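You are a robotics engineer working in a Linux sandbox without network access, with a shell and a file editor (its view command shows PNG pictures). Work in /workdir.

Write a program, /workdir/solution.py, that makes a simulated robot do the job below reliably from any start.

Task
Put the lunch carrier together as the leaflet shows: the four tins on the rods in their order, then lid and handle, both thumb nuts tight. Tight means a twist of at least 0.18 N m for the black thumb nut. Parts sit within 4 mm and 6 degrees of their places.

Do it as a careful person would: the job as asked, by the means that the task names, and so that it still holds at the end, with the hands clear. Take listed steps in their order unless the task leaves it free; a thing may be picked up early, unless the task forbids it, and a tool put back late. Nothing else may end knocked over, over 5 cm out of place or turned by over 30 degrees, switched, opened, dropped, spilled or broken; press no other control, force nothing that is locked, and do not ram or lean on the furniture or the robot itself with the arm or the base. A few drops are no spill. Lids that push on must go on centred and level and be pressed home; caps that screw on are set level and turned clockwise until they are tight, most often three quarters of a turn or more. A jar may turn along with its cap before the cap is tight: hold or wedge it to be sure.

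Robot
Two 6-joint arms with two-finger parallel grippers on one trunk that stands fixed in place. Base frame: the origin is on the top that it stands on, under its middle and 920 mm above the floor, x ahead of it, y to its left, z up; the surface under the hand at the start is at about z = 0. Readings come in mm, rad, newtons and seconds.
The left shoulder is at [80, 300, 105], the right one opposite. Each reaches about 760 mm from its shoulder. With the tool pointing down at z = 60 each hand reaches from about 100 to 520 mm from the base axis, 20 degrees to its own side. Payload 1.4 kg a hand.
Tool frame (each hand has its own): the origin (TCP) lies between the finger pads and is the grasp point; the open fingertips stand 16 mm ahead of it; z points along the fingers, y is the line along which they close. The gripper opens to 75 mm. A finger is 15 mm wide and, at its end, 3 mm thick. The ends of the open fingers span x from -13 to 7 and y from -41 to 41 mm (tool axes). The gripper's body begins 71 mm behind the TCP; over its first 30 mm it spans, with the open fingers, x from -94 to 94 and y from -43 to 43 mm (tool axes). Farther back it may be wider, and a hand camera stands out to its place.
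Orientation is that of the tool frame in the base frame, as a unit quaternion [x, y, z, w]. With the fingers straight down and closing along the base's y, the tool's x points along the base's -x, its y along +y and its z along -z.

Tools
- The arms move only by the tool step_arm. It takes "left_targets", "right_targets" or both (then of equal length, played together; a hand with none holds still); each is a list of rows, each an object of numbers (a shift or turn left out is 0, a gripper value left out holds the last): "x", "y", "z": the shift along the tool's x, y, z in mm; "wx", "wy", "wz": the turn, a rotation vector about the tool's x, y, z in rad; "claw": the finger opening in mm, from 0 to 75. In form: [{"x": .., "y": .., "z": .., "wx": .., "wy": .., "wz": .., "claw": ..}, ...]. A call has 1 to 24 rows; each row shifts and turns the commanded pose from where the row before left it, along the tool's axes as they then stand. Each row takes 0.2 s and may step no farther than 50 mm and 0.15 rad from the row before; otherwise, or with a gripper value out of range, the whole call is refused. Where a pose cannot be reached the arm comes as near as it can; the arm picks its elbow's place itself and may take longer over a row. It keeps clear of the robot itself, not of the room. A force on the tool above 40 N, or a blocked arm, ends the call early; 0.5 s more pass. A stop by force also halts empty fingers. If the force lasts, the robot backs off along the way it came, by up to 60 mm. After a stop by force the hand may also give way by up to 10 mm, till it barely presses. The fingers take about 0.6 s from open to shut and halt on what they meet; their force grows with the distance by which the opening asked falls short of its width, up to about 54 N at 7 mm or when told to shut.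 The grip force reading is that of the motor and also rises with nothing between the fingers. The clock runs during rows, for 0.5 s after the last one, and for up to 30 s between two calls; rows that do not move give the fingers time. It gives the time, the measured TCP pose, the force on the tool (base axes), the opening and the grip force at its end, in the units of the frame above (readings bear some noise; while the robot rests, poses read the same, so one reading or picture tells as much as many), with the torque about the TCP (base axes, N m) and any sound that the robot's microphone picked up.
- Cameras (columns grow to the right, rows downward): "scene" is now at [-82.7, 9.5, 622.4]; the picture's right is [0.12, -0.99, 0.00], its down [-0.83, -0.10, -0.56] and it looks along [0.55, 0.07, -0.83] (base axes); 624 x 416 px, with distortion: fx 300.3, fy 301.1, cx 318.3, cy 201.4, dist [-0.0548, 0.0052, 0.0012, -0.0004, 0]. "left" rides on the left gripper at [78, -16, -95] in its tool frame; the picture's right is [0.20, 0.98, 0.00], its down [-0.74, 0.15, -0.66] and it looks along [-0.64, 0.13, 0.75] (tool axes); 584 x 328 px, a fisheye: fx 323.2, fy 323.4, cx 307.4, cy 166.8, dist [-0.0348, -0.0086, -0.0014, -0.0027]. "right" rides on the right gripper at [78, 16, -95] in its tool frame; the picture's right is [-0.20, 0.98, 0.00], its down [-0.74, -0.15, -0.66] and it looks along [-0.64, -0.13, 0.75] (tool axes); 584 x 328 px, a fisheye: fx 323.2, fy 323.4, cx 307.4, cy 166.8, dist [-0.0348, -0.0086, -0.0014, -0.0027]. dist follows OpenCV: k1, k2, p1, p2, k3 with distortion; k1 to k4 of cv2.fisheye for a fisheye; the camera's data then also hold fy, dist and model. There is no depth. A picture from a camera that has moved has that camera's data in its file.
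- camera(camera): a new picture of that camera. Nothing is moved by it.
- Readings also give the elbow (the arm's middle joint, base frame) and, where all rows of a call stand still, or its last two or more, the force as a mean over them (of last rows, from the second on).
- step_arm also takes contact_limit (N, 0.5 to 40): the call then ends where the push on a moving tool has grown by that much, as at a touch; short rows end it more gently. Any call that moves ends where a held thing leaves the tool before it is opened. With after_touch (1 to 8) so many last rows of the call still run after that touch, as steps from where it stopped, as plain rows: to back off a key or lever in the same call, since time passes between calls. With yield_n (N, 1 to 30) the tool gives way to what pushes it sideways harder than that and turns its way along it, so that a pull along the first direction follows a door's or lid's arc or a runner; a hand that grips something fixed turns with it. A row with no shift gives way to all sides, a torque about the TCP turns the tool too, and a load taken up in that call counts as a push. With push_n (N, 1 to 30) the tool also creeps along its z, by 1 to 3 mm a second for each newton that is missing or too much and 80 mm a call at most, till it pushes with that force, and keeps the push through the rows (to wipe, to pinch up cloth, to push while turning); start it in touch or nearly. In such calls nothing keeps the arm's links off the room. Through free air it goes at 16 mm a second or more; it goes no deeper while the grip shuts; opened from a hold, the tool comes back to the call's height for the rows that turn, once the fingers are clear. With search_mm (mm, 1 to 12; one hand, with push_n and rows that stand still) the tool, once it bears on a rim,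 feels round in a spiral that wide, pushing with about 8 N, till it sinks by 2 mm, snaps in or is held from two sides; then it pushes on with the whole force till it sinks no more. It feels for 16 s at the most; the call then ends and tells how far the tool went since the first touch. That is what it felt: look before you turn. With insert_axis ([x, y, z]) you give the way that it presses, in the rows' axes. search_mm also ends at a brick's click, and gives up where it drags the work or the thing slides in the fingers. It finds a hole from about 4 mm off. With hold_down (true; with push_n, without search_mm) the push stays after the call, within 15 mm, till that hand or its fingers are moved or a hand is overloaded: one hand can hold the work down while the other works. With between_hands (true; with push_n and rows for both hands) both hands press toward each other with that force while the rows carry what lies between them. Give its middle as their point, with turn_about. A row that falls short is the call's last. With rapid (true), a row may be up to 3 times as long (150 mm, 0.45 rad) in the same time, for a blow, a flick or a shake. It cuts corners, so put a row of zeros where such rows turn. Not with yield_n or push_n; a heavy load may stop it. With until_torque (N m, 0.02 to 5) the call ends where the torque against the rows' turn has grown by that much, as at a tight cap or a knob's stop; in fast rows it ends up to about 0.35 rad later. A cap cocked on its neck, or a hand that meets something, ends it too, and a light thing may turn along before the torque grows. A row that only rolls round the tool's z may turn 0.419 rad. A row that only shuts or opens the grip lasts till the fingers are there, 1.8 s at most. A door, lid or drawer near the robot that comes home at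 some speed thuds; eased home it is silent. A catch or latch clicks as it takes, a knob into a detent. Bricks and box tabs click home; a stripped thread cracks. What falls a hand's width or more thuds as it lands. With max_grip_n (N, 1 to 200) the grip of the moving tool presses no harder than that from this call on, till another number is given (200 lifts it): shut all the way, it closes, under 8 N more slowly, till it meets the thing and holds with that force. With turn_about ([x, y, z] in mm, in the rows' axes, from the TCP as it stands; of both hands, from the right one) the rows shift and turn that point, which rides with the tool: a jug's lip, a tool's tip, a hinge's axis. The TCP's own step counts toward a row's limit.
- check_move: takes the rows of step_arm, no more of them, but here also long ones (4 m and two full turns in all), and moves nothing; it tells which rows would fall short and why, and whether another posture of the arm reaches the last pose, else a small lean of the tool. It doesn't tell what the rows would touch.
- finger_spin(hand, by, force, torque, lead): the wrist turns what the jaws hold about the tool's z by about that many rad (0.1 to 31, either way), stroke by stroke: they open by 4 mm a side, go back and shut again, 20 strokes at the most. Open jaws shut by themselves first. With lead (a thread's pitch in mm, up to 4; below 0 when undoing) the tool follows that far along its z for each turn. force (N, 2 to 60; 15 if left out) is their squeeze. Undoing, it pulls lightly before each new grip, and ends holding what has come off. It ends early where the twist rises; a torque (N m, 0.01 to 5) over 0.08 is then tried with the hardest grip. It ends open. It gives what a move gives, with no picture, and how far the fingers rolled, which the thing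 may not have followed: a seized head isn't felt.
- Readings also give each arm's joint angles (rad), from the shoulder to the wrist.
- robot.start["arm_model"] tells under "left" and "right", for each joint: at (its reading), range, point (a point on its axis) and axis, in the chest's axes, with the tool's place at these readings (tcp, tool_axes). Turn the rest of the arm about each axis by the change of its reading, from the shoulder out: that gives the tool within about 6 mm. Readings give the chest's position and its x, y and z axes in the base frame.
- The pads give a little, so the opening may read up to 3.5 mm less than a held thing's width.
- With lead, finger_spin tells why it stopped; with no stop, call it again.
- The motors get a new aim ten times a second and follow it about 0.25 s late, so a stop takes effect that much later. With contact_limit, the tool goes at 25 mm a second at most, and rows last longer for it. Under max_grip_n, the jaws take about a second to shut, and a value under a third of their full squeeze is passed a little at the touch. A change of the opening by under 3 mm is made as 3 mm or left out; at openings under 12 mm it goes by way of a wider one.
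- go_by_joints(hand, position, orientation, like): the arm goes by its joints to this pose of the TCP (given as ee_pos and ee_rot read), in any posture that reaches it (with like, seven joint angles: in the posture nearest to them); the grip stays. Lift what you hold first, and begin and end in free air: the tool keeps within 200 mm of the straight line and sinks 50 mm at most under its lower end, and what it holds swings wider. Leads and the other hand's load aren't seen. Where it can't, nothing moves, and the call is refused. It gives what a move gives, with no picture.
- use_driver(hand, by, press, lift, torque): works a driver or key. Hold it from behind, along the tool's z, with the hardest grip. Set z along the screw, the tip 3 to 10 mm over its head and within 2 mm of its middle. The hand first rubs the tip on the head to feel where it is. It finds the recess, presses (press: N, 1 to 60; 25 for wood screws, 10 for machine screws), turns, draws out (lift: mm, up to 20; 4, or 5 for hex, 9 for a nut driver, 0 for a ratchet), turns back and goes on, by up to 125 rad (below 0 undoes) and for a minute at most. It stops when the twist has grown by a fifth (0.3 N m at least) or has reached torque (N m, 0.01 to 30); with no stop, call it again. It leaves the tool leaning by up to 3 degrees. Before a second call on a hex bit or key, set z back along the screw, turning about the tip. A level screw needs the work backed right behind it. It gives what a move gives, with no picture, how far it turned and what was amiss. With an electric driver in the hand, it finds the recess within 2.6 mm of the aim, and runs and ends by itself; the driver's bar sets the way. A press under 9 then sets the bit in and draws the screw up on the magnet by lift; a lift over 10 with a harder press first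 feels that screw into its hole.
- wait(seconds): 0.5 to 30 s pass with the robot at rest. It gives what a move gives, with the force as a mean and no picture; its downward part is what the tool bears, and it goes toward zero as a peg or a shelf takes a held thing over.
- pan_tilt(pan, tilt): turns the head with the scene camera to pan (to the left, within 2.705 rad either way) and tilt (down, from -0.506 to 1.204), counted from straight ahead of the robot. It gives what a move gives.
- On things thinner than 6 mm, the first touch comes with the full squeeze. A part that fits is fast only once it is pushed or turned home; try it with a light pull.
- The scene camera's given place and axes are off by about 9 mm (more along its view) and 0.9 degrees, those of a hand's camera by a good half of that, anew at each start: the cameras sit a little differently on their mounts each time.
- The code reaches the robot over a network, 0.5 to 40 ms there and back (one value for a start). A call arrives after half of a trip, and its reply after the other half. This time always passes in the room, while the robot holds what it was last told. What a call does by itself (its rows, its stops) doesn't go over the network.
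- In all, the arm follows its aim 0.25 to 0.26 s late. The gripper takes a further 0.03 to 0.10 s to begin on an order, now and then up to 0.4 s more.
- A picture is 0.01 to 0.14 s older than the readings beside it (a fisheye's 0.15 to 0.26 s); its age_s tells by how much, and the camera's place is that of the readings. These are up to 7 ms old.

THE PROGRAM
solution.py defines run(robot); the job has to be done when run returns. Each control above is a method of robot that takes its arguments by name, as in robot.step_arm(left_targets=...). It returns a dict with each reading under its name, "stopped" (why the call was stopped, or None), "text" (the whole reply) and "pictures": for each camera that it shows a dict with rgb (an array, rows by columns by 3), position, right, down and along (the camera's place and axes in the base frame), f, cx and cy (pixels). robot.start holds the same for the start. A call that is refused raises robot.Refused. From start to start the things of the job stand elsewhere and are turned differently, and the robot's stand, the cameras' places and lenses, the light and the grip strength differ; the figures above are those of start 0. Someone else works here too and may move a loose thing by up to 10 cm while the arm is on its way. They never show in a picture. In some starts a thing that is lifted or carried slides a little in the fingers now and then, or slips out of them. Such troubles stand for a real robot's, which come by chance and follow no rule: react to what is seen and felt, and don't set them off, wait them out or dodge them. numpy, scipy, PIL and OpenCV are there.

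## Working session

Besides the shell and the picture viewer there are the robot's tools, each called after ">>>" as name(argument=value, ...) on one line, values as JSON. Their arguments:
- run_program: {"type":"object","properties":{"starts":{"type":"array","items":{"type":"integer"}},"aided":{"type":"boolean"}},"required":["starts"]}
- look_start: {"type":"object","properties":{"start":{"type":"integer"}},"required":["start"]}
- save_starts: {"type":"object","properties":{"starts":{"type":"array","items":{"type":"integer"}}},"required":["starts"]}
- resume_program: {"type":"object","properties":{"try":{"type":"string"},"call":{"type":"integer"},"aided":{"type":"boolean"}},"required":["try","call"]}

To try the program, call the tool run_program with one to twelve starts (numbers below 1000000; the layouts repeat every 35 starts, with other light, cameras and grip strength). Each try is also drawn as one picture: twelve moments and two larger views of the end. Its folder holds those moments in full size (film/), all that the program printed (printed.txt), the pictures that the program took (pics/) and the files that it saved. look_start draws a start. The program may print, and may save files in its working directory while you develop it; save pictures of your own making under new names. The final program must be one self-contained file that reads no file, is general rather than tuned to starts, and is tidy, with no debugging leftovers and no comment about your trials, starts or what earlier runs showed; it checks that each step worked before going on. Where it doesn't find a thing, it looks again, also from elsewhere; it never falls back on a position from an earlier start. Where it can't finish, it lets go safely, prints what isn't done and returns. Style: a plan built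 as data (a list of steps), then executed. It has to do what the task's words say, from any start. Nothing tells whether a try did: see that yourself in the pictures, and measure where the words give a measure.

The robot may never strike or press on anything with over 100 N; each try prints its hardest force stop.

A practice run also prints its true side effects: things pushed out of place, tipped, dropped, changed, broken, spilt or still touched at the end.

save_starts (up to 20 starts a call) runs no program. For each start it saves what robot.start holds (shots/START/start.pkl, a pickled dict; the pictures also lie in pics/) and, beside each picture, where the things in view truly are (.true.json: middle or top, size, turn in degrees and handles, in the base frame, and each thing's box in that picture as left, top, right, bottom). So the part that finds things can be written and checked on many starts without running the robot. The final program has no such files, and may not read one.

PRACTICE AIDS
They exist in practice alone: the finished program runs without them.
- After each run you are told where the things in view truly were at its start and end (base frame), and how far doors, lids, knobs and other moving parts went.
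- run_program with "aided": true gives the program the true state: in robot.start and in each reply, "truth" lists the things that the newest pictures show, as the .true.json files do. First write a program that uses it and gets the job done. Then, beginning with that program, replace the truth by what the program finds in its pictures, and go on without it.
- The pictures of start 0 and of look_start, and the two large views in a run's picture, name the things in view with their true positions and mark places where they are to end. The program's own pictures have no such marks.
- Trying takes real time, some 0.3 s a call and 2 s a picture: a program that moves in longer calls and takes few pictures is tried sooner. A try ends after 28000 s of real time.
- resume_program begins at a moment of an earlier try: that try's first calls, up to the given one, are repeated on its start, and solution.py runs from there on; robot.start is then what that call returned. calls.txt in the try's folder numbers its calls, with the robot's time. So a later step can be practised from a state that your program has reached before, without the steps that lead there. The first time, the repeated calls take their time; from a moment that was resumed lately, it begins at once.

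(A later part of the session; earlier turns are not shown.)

```bash
cd /workdir; cat src/30_shot.py src/40_shapes.py src/50_fit.py
```

```text
# ---------------------------------------------------------------- pictures of the hand cameras

class Shot:
    """A fisheye picture by one arm, with the read angles and openings of both: {arm: (angles, opening)}."""

    def __init__(self, arm, postures, picture):
        self.arm, self.postures, self.read = arm, postures, postures[arm][0]
        self.rgb = np.asarray(picture["rgb"], np.uint8)
        self.focal, self.middle = np.array([[picture["f"], picture["fy"]], [picture["cx"], picture["cy"]]])
        self.bend = list(picture["dist"][:4])[::-1] + [1.]
        self.kept_gradients = None
        self.pose = arm.tool(arm.true(self.read)) @ arm.camera_on_tool()

    def hands(self):
        """(pose, solid) for the fingers and palms that may hide something."""
        own = self.pose @ inverse(self.arm.camera_on_tool())
        return [pair for arm, (read, opening) in self.postures.items()
                for pair in hand_solids(own if arm is self.arm else arm.tool(arm.true(read)), opening)]

    def rays(self, pixels):
        """Unit directions in the camera's axes."""
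        flat = (pixels - self.middle) / self.focal
        angle = radius = norm(flat)
        for _ in range(6):
            angle = radius / np.polyval(self.bend, angle ** 2)
        return np.c_[unit(flat) * np.sin(angle)[:, None], np.cos(angle)]

    def project(self, points):
        local = (points - self.pose[:3, 3]) @ self.pose[:3, :3]
        angle = np.minimum(np.arctan2(norm(local[..., :2]), local[..., 2]), 1.4)
        return self.middle + self.focal * unit(local[..., :2]) * (angle * np.polyval(self.bend, angle ** 2))[..., None]

    def gradients(self):
        """The change of colour per pixel to the right and downward, relative to the brightness around."""
        if self.kept_gradients is None:
            colour = cv2.GaussianBlur(self.rgb.astype(np.float32), (0, 0), 0.6)
            level = cv2.GaussianBlur(colour.mean(2), (0, 0), 6)[..., None] + 50
            self.kept_gradients = [cv2.Scharr(colour, -1, *way) / 32 / level for way in ((1, 0), (0, 1))]
        return self.kept_gradients


def landmarks(shot):
    """Distinct spots of a picture: their pixels, rays and descriptions."""
    grey = cv2.cvtColor(shot.rgb, cv2.COLOR_RGB2GRAY)
    grey = (255 * np.minimum(grey / np.percentile(grey, 99), 1) ** 0.7).astype(np.uint8)
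    spots, words = cv2.SIFT_create(1500, contrastThreshold=0.015, enable_precise_upscale=True).detectAndCompute(grey, None)
    pixels = np.array([spot.pt for spot in spots]).reshape(-1, 2)
    keep = (norm(pixels - shot.middle) < 310) & (np.array([spot.size for spot in spots]) < 9)
    words = words[keep] if len(spots) else np.zeros((0, 128), np.float32)
    return pixels[keep], shot.rays(pixels[keep]), np.sqrt(words / words.sum(1, keepdims=True))


def shared_landmarks(shots):
    """For all pairs of pictures the spots that both show: (first picture, second picture, first ray, second ray)."""
    marks = [landmarks(shot) for shot in shots]
    found = []
    for i, (pixels_i, rays_i, words_i) in enumerate(marks):
        for j, (pixels_j, rays_j, words_j) in enumerate(marks[:i]):
            if min(len(words_i), len(words_j)) < 10 or norm(shots[i].pose[:3, 3] - shots[j].pose[:3, 3]) < 50:
                continue
            alike = words_i @ words_j.T
            own, best = np.arange(len(alike)), alike.argmax(1)
            mutual, first = alike.argmax(0)[best] == own, alike[own, best]
            alike[own, best] = 0
            keep = mutual & (1 - first < 0.56 * (1 - alike.max(1))) & (norm(pixels_i - pixels_j[best]) > 4)
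            if keep.sum() >= 6:
                found.append((np.full(keep.sum(), i), np.full(keep.sum(), j), rays_i[keep], rays_j[best[keep]]))
    if not found:
        raise Trouble("the pictures have nothing in common")
    return [np.concatenate(column) for column in zip(*found)]


class Calibration:
    """Finds the arms' flaws from pictures: the rays to each spot that two of them share have to meet."""

    def __init__(self, arms, shots):
        self.arms, self.shots = arms, shots
        self.mean = np.r_[np.zeros(6 * len(shots)), np.tile(FLAW_MEAN, len(arms))]
        self.spread = np.r_[np.tile(JOINT_SCATTER, len(shots)), np.tile(FLAW_SPREAD, len(arms))]
        self.state = self.mean.copy()
        self.moves = self.pose_cameras()
        self.pairs = shared_landmarks(shots)
        for tolerance in np.r_[np.geomspace(0.08, 0.001, 22), [0.001] * 5]:
            self.covariance, self.meeting = self.improve(tolerance)

    def pose_cameras(self):
        """Set the flaws and the cameras' poses from the state; returns how the poses change with it."""
        count, flaws = len(self.shots), len(FLAW_MEAN)
        moves = np.zeros((6 * count, len(self.state)))
        for arm, values in zip(self.arms, self.state[6 * count:].reshape(-1, flaws)):
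            arm.flaws = values.copy()
        for i, shot in enumerate(self.shots):
            arm, own, at = shot.arm, slice(6 * i, 6 * i + 6), 6 * count + flaws * self.arms.index(shot.arm)
            angles = arm.true(shot.read) + self.state[own]
            tool = arm.tool(angles)
            shot.pose = tool @ arm.camera_on_tool()
            joints, by_shoulder = arm.jacobian(angles, shot.pose[:3, 3]), np.eye(6)
            by_shoulder[3:, :3] = np.cross(np.eye(3), (shot.pose - arm.shoulder())[:3, 3]).T
            moves[own, own] = joints
            moves[own, at:at + flaws] = np.c_[joints, joints * arm.gravity(angles), np.kron(np.eye(2), tool[:3, :3]),
                                              by_shoulder]
        return moves

    def improve(self, tolerance):
        first, second, rays_a, rays_b = self.pairs
        poses = np.array([shot.pose for shot in self.shots])
        a = (poses[first, :3, :3] @ rays_a[:, :, None])[..., 0]
        b = (poses[second, :3, :3] @ rays_b[:, :, None])[..., 0]
        between = poses[second, :3, 3] - poses[first, :3, 3]
        way = unit(between)
        size = np.hypot(norm(np.cross(way, a)), norm(np.cross(way, b))) + 0.05
        miss = dot(np.cross(a, b), way)
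        meet = (dot(a - b, way) > -3 * tolerance) / (1 + (miss / size / tolerance) ** 2)
        weight = meet / size / (2 * tolerance)
        by_shift = (np.cross(a, b) - miss[:, None] * way) / norm(between)[:, None]
        slopes = np.c_[np.cross(a, np.cross(b, way)), -by_shift, np.cross(b, np.cross(way, a)), by_shift]
        columns = np.c_[6 * first[:, None] + np.arange(6), 6 * second[:, None] + np.arange(6)].ravel()
        slopes = scipy.sparse.csr_matrix(((slopes * weight[:, None]).ravel(), (np.arange(len(columns)) // 12, columns)),
                                         (len(first), len(self.moves)))
        covariance = np.linalg.inv(self.moves.T @ (slopes.T @ slopes).toarray() @ self.moves + np.diag(self.spread ** -2))
        self.state -= covariance @ (self.moves.T @ (slopes.T @ (miss * weight))
                                    + (self.state - self.mean) / self.spread ** 2)
        self.moves = self.pose_cameras()
        return covariance, int(np.sum(meet > 0.2))

    def anchor(self, loose, things):
        """Settle what rays alone leave open (scale, height, the level) by things of known size on the table."""
        before = [shot.pose for shot in self.shots]
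        trust = np.linalg.inv(self.moves @ self.covariance @ self.moves.T)
        fit(self.shots, loose, things, (16, 11, 7, 4, 3), trust)
        steps = np.concatenate([step_between(pose, shot.pose) for pose, shot in zip(before, self.shots)])
        self.state += self.covariance @ self.moves.T @ trust @ steps
        self.moves = self.pose_cameras()


# ---------------------------------------------------------------- shapes: edges to look for, solids that hide and block

class Solid:
    """The convex hull of some points."""

    def __init__(self, points):
        self.points = np.array(points, float)
        self.planes = np.unique(ConvexHull(self.points).equations.round(4), axis=0)
        self.low, self.high = self.points.min(0), self.points.max(0)

    def distance(self, points, within):
        """From each point to the solid; right to a few mm up to `within`."""
        distance = norm(np.maximum(np.maximum(self.low - points, points - self.high), 0))
        near = distance < within
        by_planes = (points[near] @ self.planes[:, :3].T + self.planes[:, 3]).max(-1)
        distance[near] = np.where(distance[near] > 0, np.maximum(distance[near], by_planes), by_planes)
        return distance

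    def hides(self, eye, points, grown):
        outside = self.planes[:, :3] @ eye + self.planes[:, 3] - grown
        rate = (points - eye) @ self.planes[:, :3].T
        crossing = -outside / np.where(np.abs(rate) < 1e-9, 1e-9, rate)
        return np.where(rate <= -1e-9, crossing, 0).max(1) < np.where(rate > -1e-9, crossing, 1).min(1, initial=1)


def drum(radius, bottom, top, x=0., top_radius=None):
    angles = np.linspace(0, 2 * math.pi, 24 if radius > 20 else 10, endpoint=False)
    return Solid([(x + r * math.cos(a), r * math.sin(a), z) for a in angles
                  for r, z in ((radius, bottom), (top_radius or radius, top))])


def block(xs, ys, zs):
    return Solid(np.transpose(combinations(xs, ys, zs)))


def edge_points(points, tangents, thickness):
    """Rows of (point, tangent, signed offset): an edge itself, or the two outlines of a tube around it."""
    return np.vstack([np.c_[points, tangents, np.full(len(points), offset)] for offset in {thickness, -thickness}])


def ring(radius, z, x=0., tube=0., spacing=None):
    count = round(2 * math.pi * radius / (spacing or (4 if radius > 20 else 2)))
    angles = np.arange(count) * 2 * math.pi / count
    cos, sin, zero = np.cos(angles), np.sin(angles), np.zeros(count)
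    return edge_points(np.c_[x + radius * cos, radius * sin, zero + z], np.c_[-sin, cos, zero], tube)


def line(start, end, tube=0., spacing=2.5):
    start, end = np.array(start, float), np.array(end, float)
    count = math.ceil(norm(end - start) / spacing)
    points = start + ((np.arange(count) + 0.5) / count)[:, None] * (end - start)
    return edge_points(points, np.tile(unit(end - start), (count, 1)), tube)


def upright(radius, bottom, top, x=0., spacing=2.5):
    return line((x, 0, bottom), (x, 0, top), radius, spacing)


def path(*corners, spacing=2.5):
    return np.vstack([line(a, b, spacing=spacing) for a, b in zip(corners, corners[1:])])


def on_both_sides(*edges):
    edges = np.vstack(edges)
    return np.vstack([edges, edges * [-1, -1, 1, -1, -1, 1, 1]])


@dataclass(eq=False)
class Shape:
    """Origin under the middle, x towards an eyelet."""
    body: np.ndarray
    ends: np.ndarray
    solids: list
    holes: np.ndarray = field(default_factory=lambda: np.zeros((1, 3)))    # where the rods go in

    def __post_init__(self):
        self.edges = np.vstack([self.body, self.ends])
        self.points = np.vstack([solid.points for solid in self.solids])
        self.radius, self.height = norm(self.points[:, :2]).max(), self.points[:, 2].max()


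def eyelets(z):
    return np.array([[ROD_X, 0, z], [-ROD_X, 0, z]])


NO_EDGES = np.zeros((0, 7))
ROD_X, ROD_TOP, TRAY_FLOOR = 80., 222., 4.
TIN = Shape(
    np.vstack([ring(59.7, 50.9, tube=1.3), ring(59.8, 5.5), ring(54.5, 0), upright(59.8, 8, 47)]),
    on_both_sides(ring(8.8, 48.3, ROD_X), ring(4, 48.3, ROD_X), ring(8.8, 30.7, ROD_X), ring(4, 30.7, ROD_X),
                  upright(8.8, 32, 47, ROD_X, 1.5),
                  *[line((62, y, z), (72, y, z), spacing=2) for y in (5.7, -5.7) for z in (31.5, 47.5)]),
    [drum(59.8, 5.5, 50), drum(54.5, 0, 5.5), block((-74, 74), (-5.7, 5.7), (31.5, 47.5))]
    + [drum(8.8, 30.7, 48.3, x) for x in (ROD_X, -ROD_X)], eyelets(30.7))
FRAME = Shape(
    np.vstack([ring(66, 6.5), ring(59.5, 8.8)]),
    on_both_sides(path((67, 12.7, 6.5), (92.5, 12.7, 6.5), (92.5, -12.7, 6.5), (67, -12.7, 6.5)),
                  upright(2.8, 8, 209, ROD_X, 4), upright(3.1, 212, 220.5, ROD_X, 1.5),
                  ring(1.9, ROD_TOP, ROD_X, spacing=0.7)),
    [drum(66, 0, 6.5), block((-92.5, 92.5), (-12.7, 12.7), (0, 6.5))]
    + [drum(2.8, 6.5, ROD_TOP, x) for x in (ROD_X, -ROD_X)])
LID = Shape(
    np.vstack([ring(61.8, 9), ring(10.3, 31), ring(10.3, 20.7), upright(10.3, 22, 30)]),
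    on_both_sides(ring(8.8, 14.9, ROD_X), ring(3.9, 14.9, ROD_X), ring(8.8, 6, ROD_X),
                  line((63, 5.8, 14), (72, 5.8, 14)), line((63, -5.8, 14), (72, -5.8, 14))),
    [drum(61.8, 8, 16, top_radius=20), drum(10.3, 16, 31)] + [drum(8.8, 6, 14.9, x) for x in (ROD_X, -ROD_X)], eyelets(6))
HANDLE = Shape(
    line((-30, 0, 53), (30, 0, 53), 9.9),
    on_both_sides(ring(11.6, 7.1, ROD_X), ring(4, 7.1, ROD_X),
                  path((74, 12, 6.2), (40.5, 12, 6.2), (40.5, 12, 63), (40.5, -12, 63), (40.5, -12, 6.2), (74, -12, 6.2))),
    [block((-40, 40), (-7, 7), (46, 60))] + [block((39 * side, 41 * side), (-12, 12), (0, 63)) for side in (1, -1)]
    + [block((41 * side, 88 * side), (-9, 9), (0, 6)) for side in (1, -1)], eyelets(0))
NUT = Shape(
    np.vstack([ring(13.5, 18), ring(13.5, 8.5), upright(13.5, 10, 17, spacing=1.5)]),
    np.vstack([ring(8.5, 1), upright(8.5, 2, 8, spacing=1.5)]),
    [drum(13.5, 8.5, 18), drum(8.5, 0, 8.5)])
TRAY = Shape(
    on_both_sides(line((164, -158, 14.5), (164, 158, 14.5), spacing=8),
                  line((-144, 178.5, 14.5), (144, 178.5, 14.5), spacing=8)),
    NO_EDGES,
    [block((-164, 164), (-178, 178), (0, TRAY_FLOOR))]
    + [block((156 * side, 163 * side), (-178, 178), (0, 14)) for side in (1, -1)]
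    + [block((-164, 164), (170 * side, 177 * side), (0, 14)) for side in (1, -1)])


# ---------------------------------------------------------------- fitting shapes to the edges in pictures

@dataclass(eq=False)
class Thing:
    name: str
    shape: Shape
    pose: np.ndarray
    support: tuple = (0., 0.)     # the share of its body's and of its ends' edges that the last fit found
    spread: np.ndarray = None     # how sure the last fit was: rad and mm


FINGER = [Solid([(x, y, z) for z, xs, thick in layers for x in xs for y in (0, thick)]) for layers in (
    ((16, (-6, 6), 3), (0, (-20, 7), 5.5), (-14, (-31, 8), 8.5)),
    ((-14, (-31, 8), 8.5), (-55, (-93, 10), 27), (-70, (-93, 10), 27)))]
PALM = [block((-95, 11), (-50, 50), (-88, -55)), block((-74, -14), (-30, 30), (-200, -88))]
CAMERA_SPREAD = np.r_[[0.12 * DEG] * 3, [0.8] * 3]


def hand_solids(tool, opening):
    """(pose, solid) for the two fingers and the palm."""
    fingers = [tool @ np.diag([1., side, 1, 1]) @ shift(y=opening / 2) for side in (1, -1)]
    return [(pose, solid) for pose in fingers for solid in FINGER] + [(tool, solid) for solid in PALM]


def seen_edges(shot, thing, things):
    """The thing's edge points in the shot, unhidden: (their indices, places, pixels, normals in the picture)."""
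    eye, edges = shot.pose[:3, 3], thing.shape.edges
    points, tangents = carry(thing.pose, edges[:, :3]), edges[:, 3:6] @ thing.pose[:3, :3].T
    across = np.cross(tangents, unit(points - eye))
    points = points + edges[:, 6:] * (unit(across) + edges[:, 6:] * np.cross(unit(across), tangents)
                                      / dot(points - eye, np.cross(tangents, unit(across)))[:, None])
    pixels = shot.project(points)
    index = np.flatnonzero((pixels > 4).all(1) & (pixels < np.array(shot.rgb.shape[1::-1]) - 5).all(1)
                           & (norm(across) > 0.2))
    screens = [(pose, solid, 2.) for pose, solid in shot.hands()]
    screens += [(other.pose, solid, -0.4) for other in things for solid in other.shape.solids]
    for pose, solid, grown in screens:
        local = carry(inverse(pose), np.vstack([eye, points[index]]))
        index = index[~solid.hides(local[0], local[1:], grown)]
    along = unit(shot.project(points[index] + 0.1 * tangents[index]) - pixels[index])
    return index, points[index], pixels[index], along[:, ::-1] * [1, -1]


def sampled(image, pixels):
    pixels = pixels.astype(np.float32)
    return cv2.remap(image, pixels[..., 0], pixels[..., 1], cv2.INTER_LINEAR, borderMode=cv2.BORDER_REPLICATE)


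def edge_candidates(shot, pixels, normals, reach):
    """The best few edges along each normal: their offsets in pixels and their strengths from 0 to 1."""
    offsets = np.arange(-reach, reach + 0.1, 0.5)
    tangents = normals[:, None, ::-1] * [1, -1]
    spots = pixels[:, None] + offsets[:, None] * normals[:, None]
    by_x, by_y = [sum(sampled(image, spots + side * tangents) for side in (-1.3, 0, 1.3)) / 3 for image in shot.gradients()]
    across = norm(by_x * normals[:, None, :1] + by_y * normals[:, None, 1:])
    aligned = across ** 2 / (norm(by_x) ** 2 + norm(by_y) ** 2 + 1e-9)
    before, here, after = across[:, :-2], across[:, 1:-1], across[:, 2:]
    strength = (here > before) * (here >= after) * here ** 2 / (here ** 2 + 0.035 ** 2) * aligned[:, 1:-1] ** 3
    offset = offsets[1:-1] + 0.25 * (after - before) / np.maximum(2 * here - before - after, 1e-9)
    best = np.argsort(-strength, 1)[:, :3 + int(reach // 4)]
    strength = np.take_along_axis(strength, best, 1)
    return np.where(strength > 0, np.take_along_axis(offset, best, 1), 0), strength


def fit(shots, loose, things, reaches=(8, 4, 3), camera_trust=None):
    """Move the things in `loose` (thing: spread of its pose) till their edges lie on those in the shots.

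    Each camera may shift too, as far as camera_trust (the inverse covariance of all their poses) allows.
    `things` are all that can hide an edge."""
    movers = list(loose) + shots
    start = [mover.pose for mover in movers]
    prior = np.diag(np.concatenate(list(loose.values()) + [CAMERA_SPREAD] * len(shots)) ** -2.)
    if camera_trust is not None:
        prior[6 * len(loose):, 6 * len(loose):] = camera_trust
    for reach in reaches:
        slopes, offsets, strengths, owners = [], [], [], []
        for s, shot in enumerate(shots, len(loose)):
            for t, thing in enumerate(loose):
                index, points, pixels, normals = seen_edges(shot, thing, things)
                if not len(index):
                    continue
                by_shift = dot(shot.project(points + 0.1 * np.eye(3)[:, None]) - pixels, normals).T / 0.1
                slope = np.zeros((len(index), len(movers), 6))
                for k, sign in ((t, 1), (s, -1)):
                    slope[:, k] = sign * np.c_[np.cross(points - movers[k].pose[:3, 3], by_shift), by_shift]
                offset, strength = edge_candidates(shot, pixels, normals, reach)
                slopes.append(slope.reshape(len(index), -1))
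                offsets.append(offset)
                strengths.append(strength)
                owners.append(2 * t + (index >= len(thing.shape.body)))
        if not slopes:
            raise Trouble("nothing of the %s is in view" % movers[0].name)
        slopes, offsets, strengths, owners = map(np.concatenate, (slopes, offsets, strengths, owners))
        moved = np.concatenate([step_between(a, mover.pose) for a, mover in zip(start, movers)])
        step = np.zeros(len(prior))
        for blur in np.geomspace(reach / 2.5, max(0.6, reach / 10), 12):
            likely = strengths * np.exp(-0.5 * ((offsets - (slopes @ step)[:, None]) / blur) ** 2)
            likely /= likely.sum(1, keepdims=True) + 0.15
            trust = 0.3 / (blur ** 2 + 0.3)
            normal = trust * (slopes.T * likely.sum(1)) @ slopes + prior
            step = np.linalg.solve(normal, trust * slopes.T @ dot(likely, offsets) - prior @ moved)
        for mover, own in zip(movers, step.reshape(-1, 6)):
            mover.pose = nudged(mover.pose, own)
    found = (strengths * (np.abs(offsets - (slopes @ step)[:, None]) < 1)).max(1)
    share = np.bincount(owners, found, 2 * len(loose)) / (np.bincount(owners, minlength=2 * len(loose)) + 5)
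    for thing, own, unsure in zip(loose, share.reshape(-1, 2), np.sqrt(np.diag(np.linalg.inv(normal))).reshape(-1, 6)):
        thing.support, thing.spread = tuple(own), unsure


def best_fit(shots, loose, things):
    """Fit with narrow and with wide searches, and keep what finds the most edges."""
    movers, results = list(loose) + shots, []
    start = [mover.pose for mover in movers]
    for reaches in ((4, 3, 2), (8, 5, 3, 2), (14, 9, 5, 3, 2), (22, 14, 9, 5, 3, 2)):
        for mover, pose in zip(movers, start):
            mover.pose = pose
        fit(shots, loose, things, reaches)
        results.append((sum(sum(thing.support) for thing in loose), [vars(mover).copy() for mover in movers]))
    for mover, state in zip(movers, max(results, key=lambda result: result[0])[1]):
        vars(mover).update(state)
```

```bash
cd /workdir; cat src/60_find.py; cat dev/wrap.py dev/dry.py dev/pr.sh; cat solution.py
```

```text
# ---------------------------------------------------------------- finding things on the table

CELL = 2.
WORK_AREA = (0., 700., -620., 820.)
LEVEL = 1e-5


class GroundPlan:
    """Many pictures laid over each other on level planes: what lies at a plane's height stands out there."""

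    def __init__(self, shots, area):
        self.shots, self.corner, self.kept = shots, np.array(area[::2]), {}
        self.size = tuple(8 * math.ceil((high - low) / CELL / 8) for low, high in (area[:2], area[2:]))
        self.fields = [self.edge_field(shot) for shot in shots]

    @staticmethod
    def edge_field(shot):
        """Per pixel: the structure tensor of its edge, and whether no hand covers it."""
        by_x, by_y = shot.gradients()
        tensor = np.dstack([dot(by_x, by_x), dot(by_x, by_y), dot(by_y, by_y)])
        tensor /= tensor[..., :1] + tensor[..., 2:] + 0.05 ** 2
        free = np.pad(np.ones(np.array(by_x.shape[:2]) - 4, np.float32), 2)
        for pose, solid in shot.hands():
            points = carry(pose, solid.points)
            if dot(points - shot.pose[:3, 3], shot.pose[:3, 2]).min() > 10:
                cv2.fillConvexPoly(free, cv2.convexHull(shot.project(points).round().astype(np.int32)), 0)
        return np.dstack([cv2.GaussianBlur(tensor, (0, 0), 1.2), free])

    def place(self, cell):
        return self.corner + CELL * np.asarray(cell)

    def pixel_maps(self, shot, height):
        """Where each cell shows in the shot, and how that changes along x and y."""
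        x, y = np.meshgrid(*[low + CELL * (np.arange(0, n, 8) + 3.5) for low, n in zip(self.corner, self.size)],
                           indexing="ij")
        pixels = shot.project(np.dstack([x, y, np.full_like(x, height)])).astype(np.float32)
        return [cv2.resize(grid, self.size[::-1]) for grid in (pixels, *np.gradient(pixels, axis=(0, 1)))]

    def edges(self, height):
        """Per cell the mean edge as a complex number: its strength, and twice the angle of its normal."""
        if height not in self.kept:
            total, seen = np.zeros(self.size, np.complex64), np.ones(self.size, np.float32)
            for shot, edge_field in zip(self.shots, self.fields):
                pixels, by_x, by_y = self.pixel_maps(shot, height)
                values = sampled(edge_field, pixels)
                at = values[..., 3] > 0.9
                (xx, xy, yy, _), (u, v) = values[at].T, (by_x[at] + 1j * by_y[at]).T
                doubled = xx * u * u + 2 * xy * u * v + yy * v * v
                size = xx * abs(u) ** 2 + 2 * xy * (u * v.conj()).real + yy * abs(v) ** 2
                weight = np.minimum(np.abs((u * v.conj()).imag) / (8 * CELL) ** 2, 1)
                total[at] += weight * doubled * (xx + yy) / (size + 1e-6)
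                seen[at] += weight
            self.kept[height] = scipy.fft.fft2(total / seen)
        return self.kept[height]

    def brightness(self, height):
        layers = []
        for shot, edge_field in zip(self.shots, self.fields):
            grey, pixels = shot.rgb.mean(2, dtype=np.float32), self.pixel_maps(shot, height)[0]
            layers.append([sampled(image, pixels) for image in (np.log((grey + 10) / (np.median(grey) + 10))
                                                                * edge_field[..., 3], edge_field[..., 3].copy())])
        total, seen = np.sum(layers, 0)
        return total / (seen + 0.5)

    def match(self, edges, foot, yaws):
        """Per cell: how well the level ones of these edges match at the best of the yaws, and that yaw."""
        edges = edges[np.abs(edges[:, 5]) < 0.1]
        heights = 2 * np.round((foot + edges[:, 2]) / 2)
        best, best_yaw = np.full(self.size, -1.), np.zeros(self.size)
        for yaw in yaws:
            tangents = (edges[:, 3] + 1j * edges[:, 4]) * np.exp(1j * yaw)
            points = ((edges[:, 0] + 1j * edges[:, 1]) * np.exp(1j * yaw) + 1j * tangents * edges[:, 6]) / CELL
            spectrum = 0
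            for height in set(heights):
                template, at = np.zeros(self.size, np.complex64), heights == height
                np.add.at(template, (points[at].real.round().astype(int), points[at].imag.round().astype(int)),
                          -tangents[at] ** 2)
                spectrum = spectrum + self.edges(height) * scipy.fft.fft2(template).conj()
            score = scipy.fft.ifft2(spectrum).real / len(edges)
            best_yaw[score > best], best = yaw, np.maximum(best, score)
        return best, best_yaw

    def peaks(self, score, count, apart, taken=()):
        """The cells of the highest scores, some way apart, and outside the things that are taken."""
        places, score, cells = self.place(np.dstack(np.indices(self.size))), score.copy(), []
        for thing in taken:
            score[norm(places - thing.pose[:2, 3]) < (22 if thing.shape is HANDLE else 0.6 * thing.shape.radius + 10)] = -np.inf
        for _ in range(count):
            cells.append(np.unravel_index(score.argmax(), self.size))
            score[norm(places - self.place(cells[-1])) < apart] = -np.inf
        return cells

    def guesses(self, shape, foot, count, taken=()):
        """Likely poses of a shape whose foot is at that height."""
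        if shape is NUT:
            light = self.brightness(foot + 14)
            score = np.minimum(cv2.erode(cv2.GaussianBlur(cv2.dilate(light, np.ones((13, 13))), (0, 0), 2), None), 0.3)
            score, yaw = score - cv2.dilate(light, np.ones((7, 7))), np.zeros(self.size)
            score = score * np.maximum(self.match(shape.body, foot, [0])[0], 0)
        else:
            score, yaw = self.match(shape.edges, foot, np.arange(0, math.pi, 5 / shape.radius))
        return [standing(*self.place(cell), foot, yaw[cell]) for cell in self.peaks(score, count, 25, taken)]


def standing_spread(across, up=0.3):
    return np.array([LEVEL, LEVEL, across / 80, across, across, up])


def best_shots(shots, thing, things, count):
    worth = [len(seen_edges(shot, thing, things)[0]) / norm(shot.pose[:3, 3] - thing.pose[:3, 3]) for shot in shots]
    return [copy.copy(shots[i]) for i in np.argsort(worth)[::-1][:count] if worth[i] > 0]


def wall_colour(shots, tin, things):
    """The colour of a tin's outside, as the logarithms of red, green and blue over the pictures' own means."""
    wall, colours = Shape(ring(61, 28), NO_EDGES, TIN.solids), []
    for shot in shots:
        pixels = seen_edges(shot, Thing("", wall, tin.pose), things)[2]
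        if len(pixels):
            colours.append(np.log((sampled(shot.rgb, pixels[None])[0] + 8.) / (shot.rgb.mean((0, 1)) + 8)))
    return np.median(np.vstack(colours), 0) if colours else np.zeros(3)


def colour_name(colour):
    return ("red", "green", "blue")[colour.argmax()] if np.ptp(colour) > 0.17 else "white"


def recognised(thing):
    body, ends = thing.support
    return body > 0.7 if thing.shape is TRAY else body > 0.45 and ends > 0.3 and body + ends > 0.9


def identify(plan, thing, feet, known):
    """Put the thing where the pictures show its shape best, away from the known things; False if nowhere."""
    taken = [other for other in known if (other.shape is TRAY) == (thing.shape is TRAY)]
    rivals = []
    for foot in feet:
        for pose in plan.guesses(thing.shape, foot, 12 if thing.shape is NUT else 6, taken):
            rival = Thing(thing.name, thing.shape, pose)
            shots = best_shots(plan.shots, rival, known + [rival], 8)
            if shots:
                fit(shots, {rival: standing_spread(3)}, known + [rival], (6, 3))
            if recognised(rival) and (thing.shape is not TIN
                                      or thing.name.startswith(colour_name(wall_colour(shots, rival, known + [rival])))):
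                rivals.append(rival)
    if rivals:
        thing.pose = max(rivals, key=lambda rival: sum(rival.support)).pose
    return bool(rivals)


def tin_rims(shots):
    """Four round stand-ins for the tins, found while the cameras' heights are still unsure."""
    plan, rim = GroundPlan(shots, WORK_AREA), TIN.body[TIN.body[:, 2] > 50]
    score = np.max([plan.match(rim, foot, [0])[0] for foot in range(-12, 21, 4)], 0)
    shape = Shape(TIN.body, NO_EDGES, TIN.solids[:1])
    return [Thing("tin", shape, standing(*plan.place(cell), TRAY_FLOOR, 0)) for cell in plan.peaks(score, 4, 100)
            if score[cell] > 0.45 * score.max()]
import sys, os, pickle, time, traceback, copy, json
sys.path.insert(0,'/workdir/dev')
import lib
from lib import *
np.set_printoptions(precision=2,suppress=True,linewidth=200)
def ps(T): return '(%.1f %.1f %.1f yaw %.2f tilt %.2f)'%(*T[:3,3],yaw_of(T)/DEG,tilt_of(T)/DEG)
SHAPES={n:getattr(lib,n) for n in ('TIN','FRAME','LID','HANDLE','NUT','TRAY','UNSEEN')}
class Pk(pickle.Pickler):
    def persistent_id(s,o):
        for n,v in SHAPES.items():
            if o is v: return n
        if isinstance(o,Rec): return 'ROBOT'
class Un(pickle.Unpickler):
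    def persistent_load(s,n): return SHAPES.get(n)
def off(t,F):
    p=carry(inverse(F.pose)@t.pose,t.shape.holes); return (p-np.sign(p[:,:1])*[80,0,0]-[0,0,222]).ravel()
def dump(o,f):
    with open(f,'wb') as h: Pk(h).dump(o)
def load(f):
    with open(f,'rb') as h: return Un(h).load()
def extra(r): return [l for l in r['text'].split('\n') if not l.startswith(('left_','right_','chest','head','time','left joints','right joints'))]
class Rec:
    def __init__(s,robot,n=0): s.r=robot; s.start=robot.start; s.Refused=robot.Refused; s.n=n; s.log=[]; s.cell=None; s.truth={}; s.last=robot.start; s.fits=[]; s.t0=time.time()
    def __getattr__(s,name):
        if name.startswith('__'): raise AttributeError(name)
        def f(**kw):
            r=getattr(s.r,name)(**kw); s.n+=1
            for t in r.get('truth') or []: s.truth[t['name']]=t
            if 'left_ee_pos' in r:
                s.last=r
                if extra(r): print('   [%d]'%s.n,extra(r))
            st={h.name:(h.aim.copy(),h.wanted.copy(),h.heading.copy(),h.lead(h.wanted),h.held and h.held.name) for h in s.cell.hands} if s.cell else None
            s.log.append((s.n,name,{k:(len(v) if k.endswith('targets') else v) for k,v in kw.items()},{k:v for k,v in r.items() if k not in('pictures','text')},st)); return r
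        return f
    def ck(s,tag=''):
        for h in s.cell.hands:
            if h.last_shot: h.last_shot.kept_gradients=None
        dump(s.cell,f'ck_{s.n}.pkl'); print('== checkpoint',s.n,tag,'t=%.0f real=%.0f'%(s.last['time_s'],time.time()-s.t0))
def begin(robot,resume=None):
    R=Rec(robot)
    if resume: R.n=resume[1]; cell=load('/workdir/runs/%s/ck_%d.pkl'%resume); cell.robot=R
    else: cell=Cell(R)
    R.cell=cell; fit0=lib.best_fit
    def fit(shots,loose,things,*a,**kw):
        b=copy.copy(things); S=[copy.copy(x) for x in shots]; TT=[copy.copy(t) for t in things]; P=[t.pose for t in loose]
        for x in S: x.kept_gradients=None
        fit0(shots,loose,things,*a,**kw)
        R.fits.append(dict(n=R.n,shots=S,things=TT,loose={TT[things.index(t)]:v for t,v in loose.items()},args=a,kw=kw,after=[t.pose for t in loose],cams=[x.pose for x in shots],support=[t.support for t in loose]))
        for t,p in zip(loose,P): d=step_between(p,t.pose); print('   fit#%d [%d] %s %s moved'%(len(R.fits)-1,R.n,t.name,ps(t.pose)),(d[:3]/DEG).round(1),d[3:].round(1),'sup %.2f %.2f'%t.support,off(t,cell.frame).round(1) if len(loose)>1 and t.shape is not FRAME else '')
    lib.best_fit=fit
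    return R,cell
def finish(R): dump(dict(log=R.log,fits=R.fits),'log.pkl'); print(' '*2100)
def named(cell,n): return [t for t in cell.things if t.name==n][0]
def state(R,h,tag=''): print('  ',tag,'[%d]'%R.n,'miss',step_between(h.meant(),h.where())*[1/DEG,1/DEG,1/DEG,1,1,1],'F',R.last[h.name+'_force'],'T',R.last[h.name+'_torque'],'open',h.opening)
def main(robot,body,resume=None):
    R,cell=begin(robot,resume)
    try: body(R,cell)
    except Exception: traceback.print_exc(file=sys.stdout)
    finish(R)
def tru(R,tag='',what=('nut',),cam='scene'):
    r=R.camera(camera=cam)
    print('  T',tag,[(t['name'][-5:],t['centre'],t['yaw'],t['tilt']) for t in r.get('truth') or [] if any(w in t['name'] for w in what)])
# kinematic dry run over the layouts
import time,traceback
from world import *
import lib
NAMES=dict(blue='blue tin',white='white tin',red='red tin',green='green tin')
W={TIN:4,LID:20,HANDLE:19,NUT:26,FRAME:5.5}
class Stat: rows=0; calls=0; pics=0; log=[]
def call(self,rows,**o):
    Stat.calls+=1; Stat.rows+=len(list(rows.values())[0])
    for h in self.hands:
        h.now=h.wanted
        h.opening=h.claw if h.claw>0 else (W[h.held.shape] if h.held else h.opening)
        if h.held: h.held.pose=h.where()@inverse(h.grip)
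    return dict(stopped=None,text='')
def snap(self,hand):
    Stat.pics+=1
    hand.last_shot=Shot(hand,{e:(e.now,e.opening) for e in self.hands},D.start['pictures'][hand.name]); return hand.last_shot
def bf(shots,loose,things,*a):
    for t in loose: t.support=(1,1)
def sd(cell,hand,pose):
    cell.slide(hand,shift(z=-2)@pose@hand.grip,GENTLE); hand.held.pose=pose; lib.let_go(cell,hand)
def ct(cell,hand,places,first,width):
    Stat.log.append('w%d'%(width/DEG+.5))
    at=lambda gap,az=first: on_rod(cell.frame.pose,hand,ROD_TOP+gap,az)@hand.grip
    cell.slide(hand,at(-3),3); cell.drive({hand:hand.solve(at(-3,first-np.linspace(0,width,12)))},10); return True
pa=lib.put_aside; pk=lib.take
def put(cell,hand,place): Stat.log.append('aside'); pa(cell,hand,place)
def tk(cell,hand,thing,grip):
    Stat.log.append(thing.name[:2]+':'+hand.name[0]); ch=lib.check_hold; lib.check_hold=lambda h:None; pk(cell,hand,thing,grip); lib.check_hold=ch; hand.opening=W[thing.shape]
Cell.call=call; Cell.snap=snap; lib.best_fit=bf; lib.set_down=sd; lib.catch_thread=ct; lib.put_aside=put; lib.take=tk; Hand.learn=lambda s,x:None
lib.look_again=lambda cell:[park(cell,h) for h in cell.hands]
r0=Room.route
def route(self,a,b,ch):
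    t=time.time(); w,m=r0(self,a,b,ch)
    if m<17 or time.time()-t>8: Stat.log.append('[m%d %ds %s]'%(m,time.time()-t,traceback.extract_stack()[-3].name))
    return w,m
Room.route=route
def dry(s):
    cell,N=world(s); Stat.rows=Stat.calls=Stat.pics=0; Stat.log=[]; t0=time.time()
    for t in cell.things: t.name=NAMES.get(t.name,t.name)
    cell.frame=N['frame']
    for h in cell.hands: h.claw=h.opening=20; snap(cell,h)
    try:
        set_up_frame(cell)
        for n,z in (('blue tin',6),('white tin',53),('red tin',100),('green tin',147),('lid',194.5),('handle',208.5)): put_on_rods(cell,n,z); cell.follow_frame()
        for side in('left','right'): start_nut(cell,side)
        T=go_to_nuts(cell); Stat.log+=['%s t%d %d'%(t.hand.name[0],t.tilt/DEG+.5,round(t.first/DEG)) for t in T]+['W%d'%(T[0].width/DEG+.5)]
    except Trouble as e: Stat.log.append('FAIL '+str(e)+' '+'>'.join(f.name for f in traceback.extract_tb(e.__traceback__)[1:]))
    print(s,cell.frame.pose[:2,3].round().astype(int),' '.join(Stat.log),'| %ds robot %d pics %ds cpu'%(Stat.rows*.2+Stat.calls*.5,Stat.pics,time.time()-t0),flush=True)
if __name__=='__main__':
    for s in sys.argv[1:]: dry(int(s))
for r in ${@:-$(ls -d /workdir/runs/* | tail -1)}; do echo "## $r"; cut -c1-230 $r/printed.txt | grep -v '^ *$' | tr -s ' '; done
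import sys; sys.path.insert(0,'/workdir/dev')
from wrap import *
def body(R,cell):
    lib.BEST_STAND[0]=290
    ch=lib.check_hold
    def chk(h): ch(h); state(R,h); tru(R,what=('frame',))
    lib.check_hold=chk
    set_up_frame(cell); tru(R,what=('frame',))
    for h in cell.hands: park(cell,h)
def run(robot): main(robot,body,('015_start5',64))
```

```bash
cd /workdir; cat dev/build.py dev/ed.py dev/world.py; cat runs/021*/printed.txt | head -40 | cut -c1-200; ls runs; nproc; free -g
```

```text
import glob,sys
parts=sorted(glob.glob('/workdir/src/[0-9]*.py'))
s=''.join(open(p).read() for p in parts)
open('/workdir/dev/lib.py','w').write(s)
if len(sys.argv)>1:
    open('/workdir/solution.py','w').write(s+''.join('\n\n'+open(f).read() for f in sys.argv[1:] if f!='final'))
def sub(f,a,b,n=1):
    f='/workdir/'+f; s=open(f).read(); assert s.count(a)>=1,(f,a); open(f,'w').write(s.replace(a,b) if n==0 else s.replace(a,b,n))
def cut(f,a,b,new):
    f='/workdir/'+f; s=open(f).read(); i=s.index(a); j=s.index(b,i) if b else len(s); open(f,'w').write(s[:i]+new+s[j:])
from dv import *
import lay
SH={'tin':TIN,'frame':FRAME,'lid':LID,'handle':HANDLE,'tray':TRAY}
class Dummy:
    def __init__(s): s.start=pickle.load(open('shots/0/start.pkl','rb'))
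D=Dummy()
def world(s):
    cell=Cell(D); cell.things=[]; N={}
    for k,t in lay.things(s).items():
        kind=k.split()[-1]; sh=NUT if 'nut' in kind else SH.get(kind)
        if sh: n=k.split()[0] if kind in('tin','tray') else kind; N[n]=Thing(n,sh,tpose(t)); cell.things.append(N[n])
    for h in cell.hands: h.now=h.wanted=h.aim=h.read(mirrored(h,PARKED))
    return cell,N
   end [641] miss [-0.31  0.79  0.32 -1.48 -0.17  0.21] F [-3.4, -2.7, -0.4] T [0.12, 0.15, 0.09] open 25.8
  T  [('andle', [356.0, 94.0, 240.0], -8.0, 0), ('b nut', [276.0, 105.0, 224.0], 100.0, 0), ('b nut', [265.0, -154.0, 13.0], 81.0, 0)]
== checkpoint 643 stroke0 t=1306 real=27
   end [647] miss [ 0.15  0.93  0.68 -1.75  1.11  0.31] F [-4.2, -1.6, 0.4] T [0.13, 0.04, 0.04] open 25.8
  T  [('andle', [355.0, 94.0, 240.0], -9.0, 0), ('b nut', [275.0, 106.0, 223.0], 11.0, 0), ('b nut', [265.0, -154.0, 13.0], 81.0, 0)]
== checkpoint 649 stroke1 t=1318 real=53
   end [653] miss [-0.25  0.65  0.26 -2.13  0.52 -0.04] F [-4.9, -4.1, 0.6] T [0.1, 0.08, 0.1] open 25.8
  T  [('andle', [354.0, 94.0, 240.0], -9.0, 0), ('b nut', [275.0, 106.0, 223.0], -80.0, 0), ('b nut', [265.0, -154.0, 13.0], 81.0, 0)]
== checkpoint 655 stroke2 t=1330 real=79
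   end [659] miss [-0.03  1.12  0.19 -2.4   0.44 -0.42] F [-4.6, -2.6, 0.4] T [0.11, 0.05, 0.1] open 25.8
  T  [('andle', [354.0, 94.0, 240.0], -9.0, 0), ('b nut', [275.0, 106.0, 223.0], -171.0, 0), ('b nut', [265.0, -154.0, 13.0], 81.0, 0)]
== checkpoint 661 stroke3 t=1342 real=104
   end [665] miss [-0.13  0.57  0.51 -2.48  1.63 -0.08] F [-5.0, -4.1, -0.5] T [0.11, 0.08, 0.08] open 25.8
  T  [('andle', [353.0, 95.0, 240.0], -9.0, 1), ('b nut', [274.0, 107.0, 223.0], 101.0, 0), ('b nut', [265.0, -154.0, 13.0], 81.0, 0)]
== checkpoint 667 stroke4 t=1354 real=132
   end [671] miss [-0.29  1.21  0.31 -2.31  0.84 -0.15] F [-5.1, -3.9, 0.2] T [0.07, 0.1, 0.1] open 26.0
  T  [('andle', [352.0, 95.0, 242.0], -9.0, 2), ('b nut', [274.0, 107.0, 222.0], 10.0, 0), ('b nut', [265.0, -154.0, 13.0], 81.0, 0)]
== checkpoint 673 stroke5 t=1366 real=158
   end [677] miss [-0.04  1.29  0.2  -2.44  1.25 -0.42] F [-6.1, -4.8, -1.0] T [0.09, 0.06, 0.13] open 26.0
  T  [('andle', [351.0, 95.0, 243.0], -9.0, 3), ('b nut', [274.0, 108.0, 222.0], -81.0, 0), ('b nut', [265.0, -154.0, 13.0], 81.0, 0)]
== checkpoint 679 stroke6 t=1378 real=184
   end [683] miss [ 0.54  1.32  0.46 -2.73  1.23 -0.52] F [-4.3, -1.8, 0.1] T [0.08, 0.06, 0.1] open 25.8
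  T  [('andle', [350.0, 94.0, 244.0], -9.0, 5), ('b nut', [274.0, 108.0, 222.0], -169.0, 0), ('b nut', [265.0, -154.0, 13.0], 81.0, 0)]
== checkpoint 685 stroke7 t=1391 real=215
   end [690] miss [-0.28  1.13  0.44 -2.7   0.36  0.76] F [-3.5, -2.2, 0.3] T [0.1, 0.06, 0.11] open 25.5
  T  [('andle', [349.0, 94.0, 245.0], -9.0, 6), ('b nut', [274.0, 108.0, 222.0], 101.0, 0), ('b nut', [265.0, -154.0, 13.0], 81.0, 0)]
== checkpoint 692 stroke8 t=1404 real=247
   end [696] miss [ 0.36  1.31  0.44 -2.59  0.39 -1.04] F [-5.7, -3.0, -0.3] T [0.15, 0.03, 0.1] open 25.8
  T  [('andle', [348.0, 94.0, 247.0], -10.0, 7), ('b nut', [274.0, 108.0, 221.0], 11.0, 0), ('b nut', [265.0, -154.0, 13.0], 81.0, 0)]
== checkpoint 698 stroke9 t=1416 real=280
   end [702] miss [ 0.21  0.98  0.54 -2.68  0.32 -0.61] F [-4.9, -2.1, 0.3] T [0.15, -0.02, 0.15] open 26.0
  T  [('andle', [347.0, 94.0, 248.0], -10.0, 8), ('b nut', [274.0, 108.0, 221.0], -73.0, 0), ('b nut', [265.0, -154.0, 13.0], 81.0, 0)]
== checkpoint 704 stroke10 t=1427 real=313
   end [709] miss [-0.34  1.33  0.15 -2.86 -2.    0.36] F [-5.7, -5.2, -1.2] T [0.07, 0.0, 0.28] open 25.8
  T  [('andle', [347.0, 96.0, 248.0], -11.0, 8), ('b nut', [274.0, 111.0, 221.0], -128.0, 0), ('b nut', [265.0, -154.0, 13.0], 81.0, 0)]
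== checkpoint 711 stroke11 t=1440 real=349
   end [716] miss [-0.93  2.11 -0.16 -4.61 -3.47 -1.1 ] F [-4.0, -3.2, 0.2] T [-0.06, 0.19, 0.04] open 24.6
  T  [('andle', [346.0, 97.0, 247.0], -13.0, 8), ('b nut', [273.0, 114.0, 221.0], -130.0, 0), ('b nut', [265.0, -154.0, 13.0], 81.0, 0)]
== checkpoint 718 stroke12 t=1454 real=386
   end [723] miss [ -4.24  -0.71  -3.78   2.93 -11.35  -0.94] F [5.8, 0.6, 12.9] T [0.1, -0.19, -0.01] open 0.0
002_start1
004_start0
005_start3
005_start42
005_start5
006_start23
007_start3
008_start3
009_start0
009_start22
009_start29
009_start3
009_start5
009_start7
010_start3
010_start5
011_start5
012_start5
013_start5
014_start5
015_start5
016_start5
017_start5
018_start5
019_start5
020_start5
021_start5
022_start5
2
               total        used        free      shared  buff/cache   available
Mem:               3           0           3           0           0           3
Swap:              0           0           0
```

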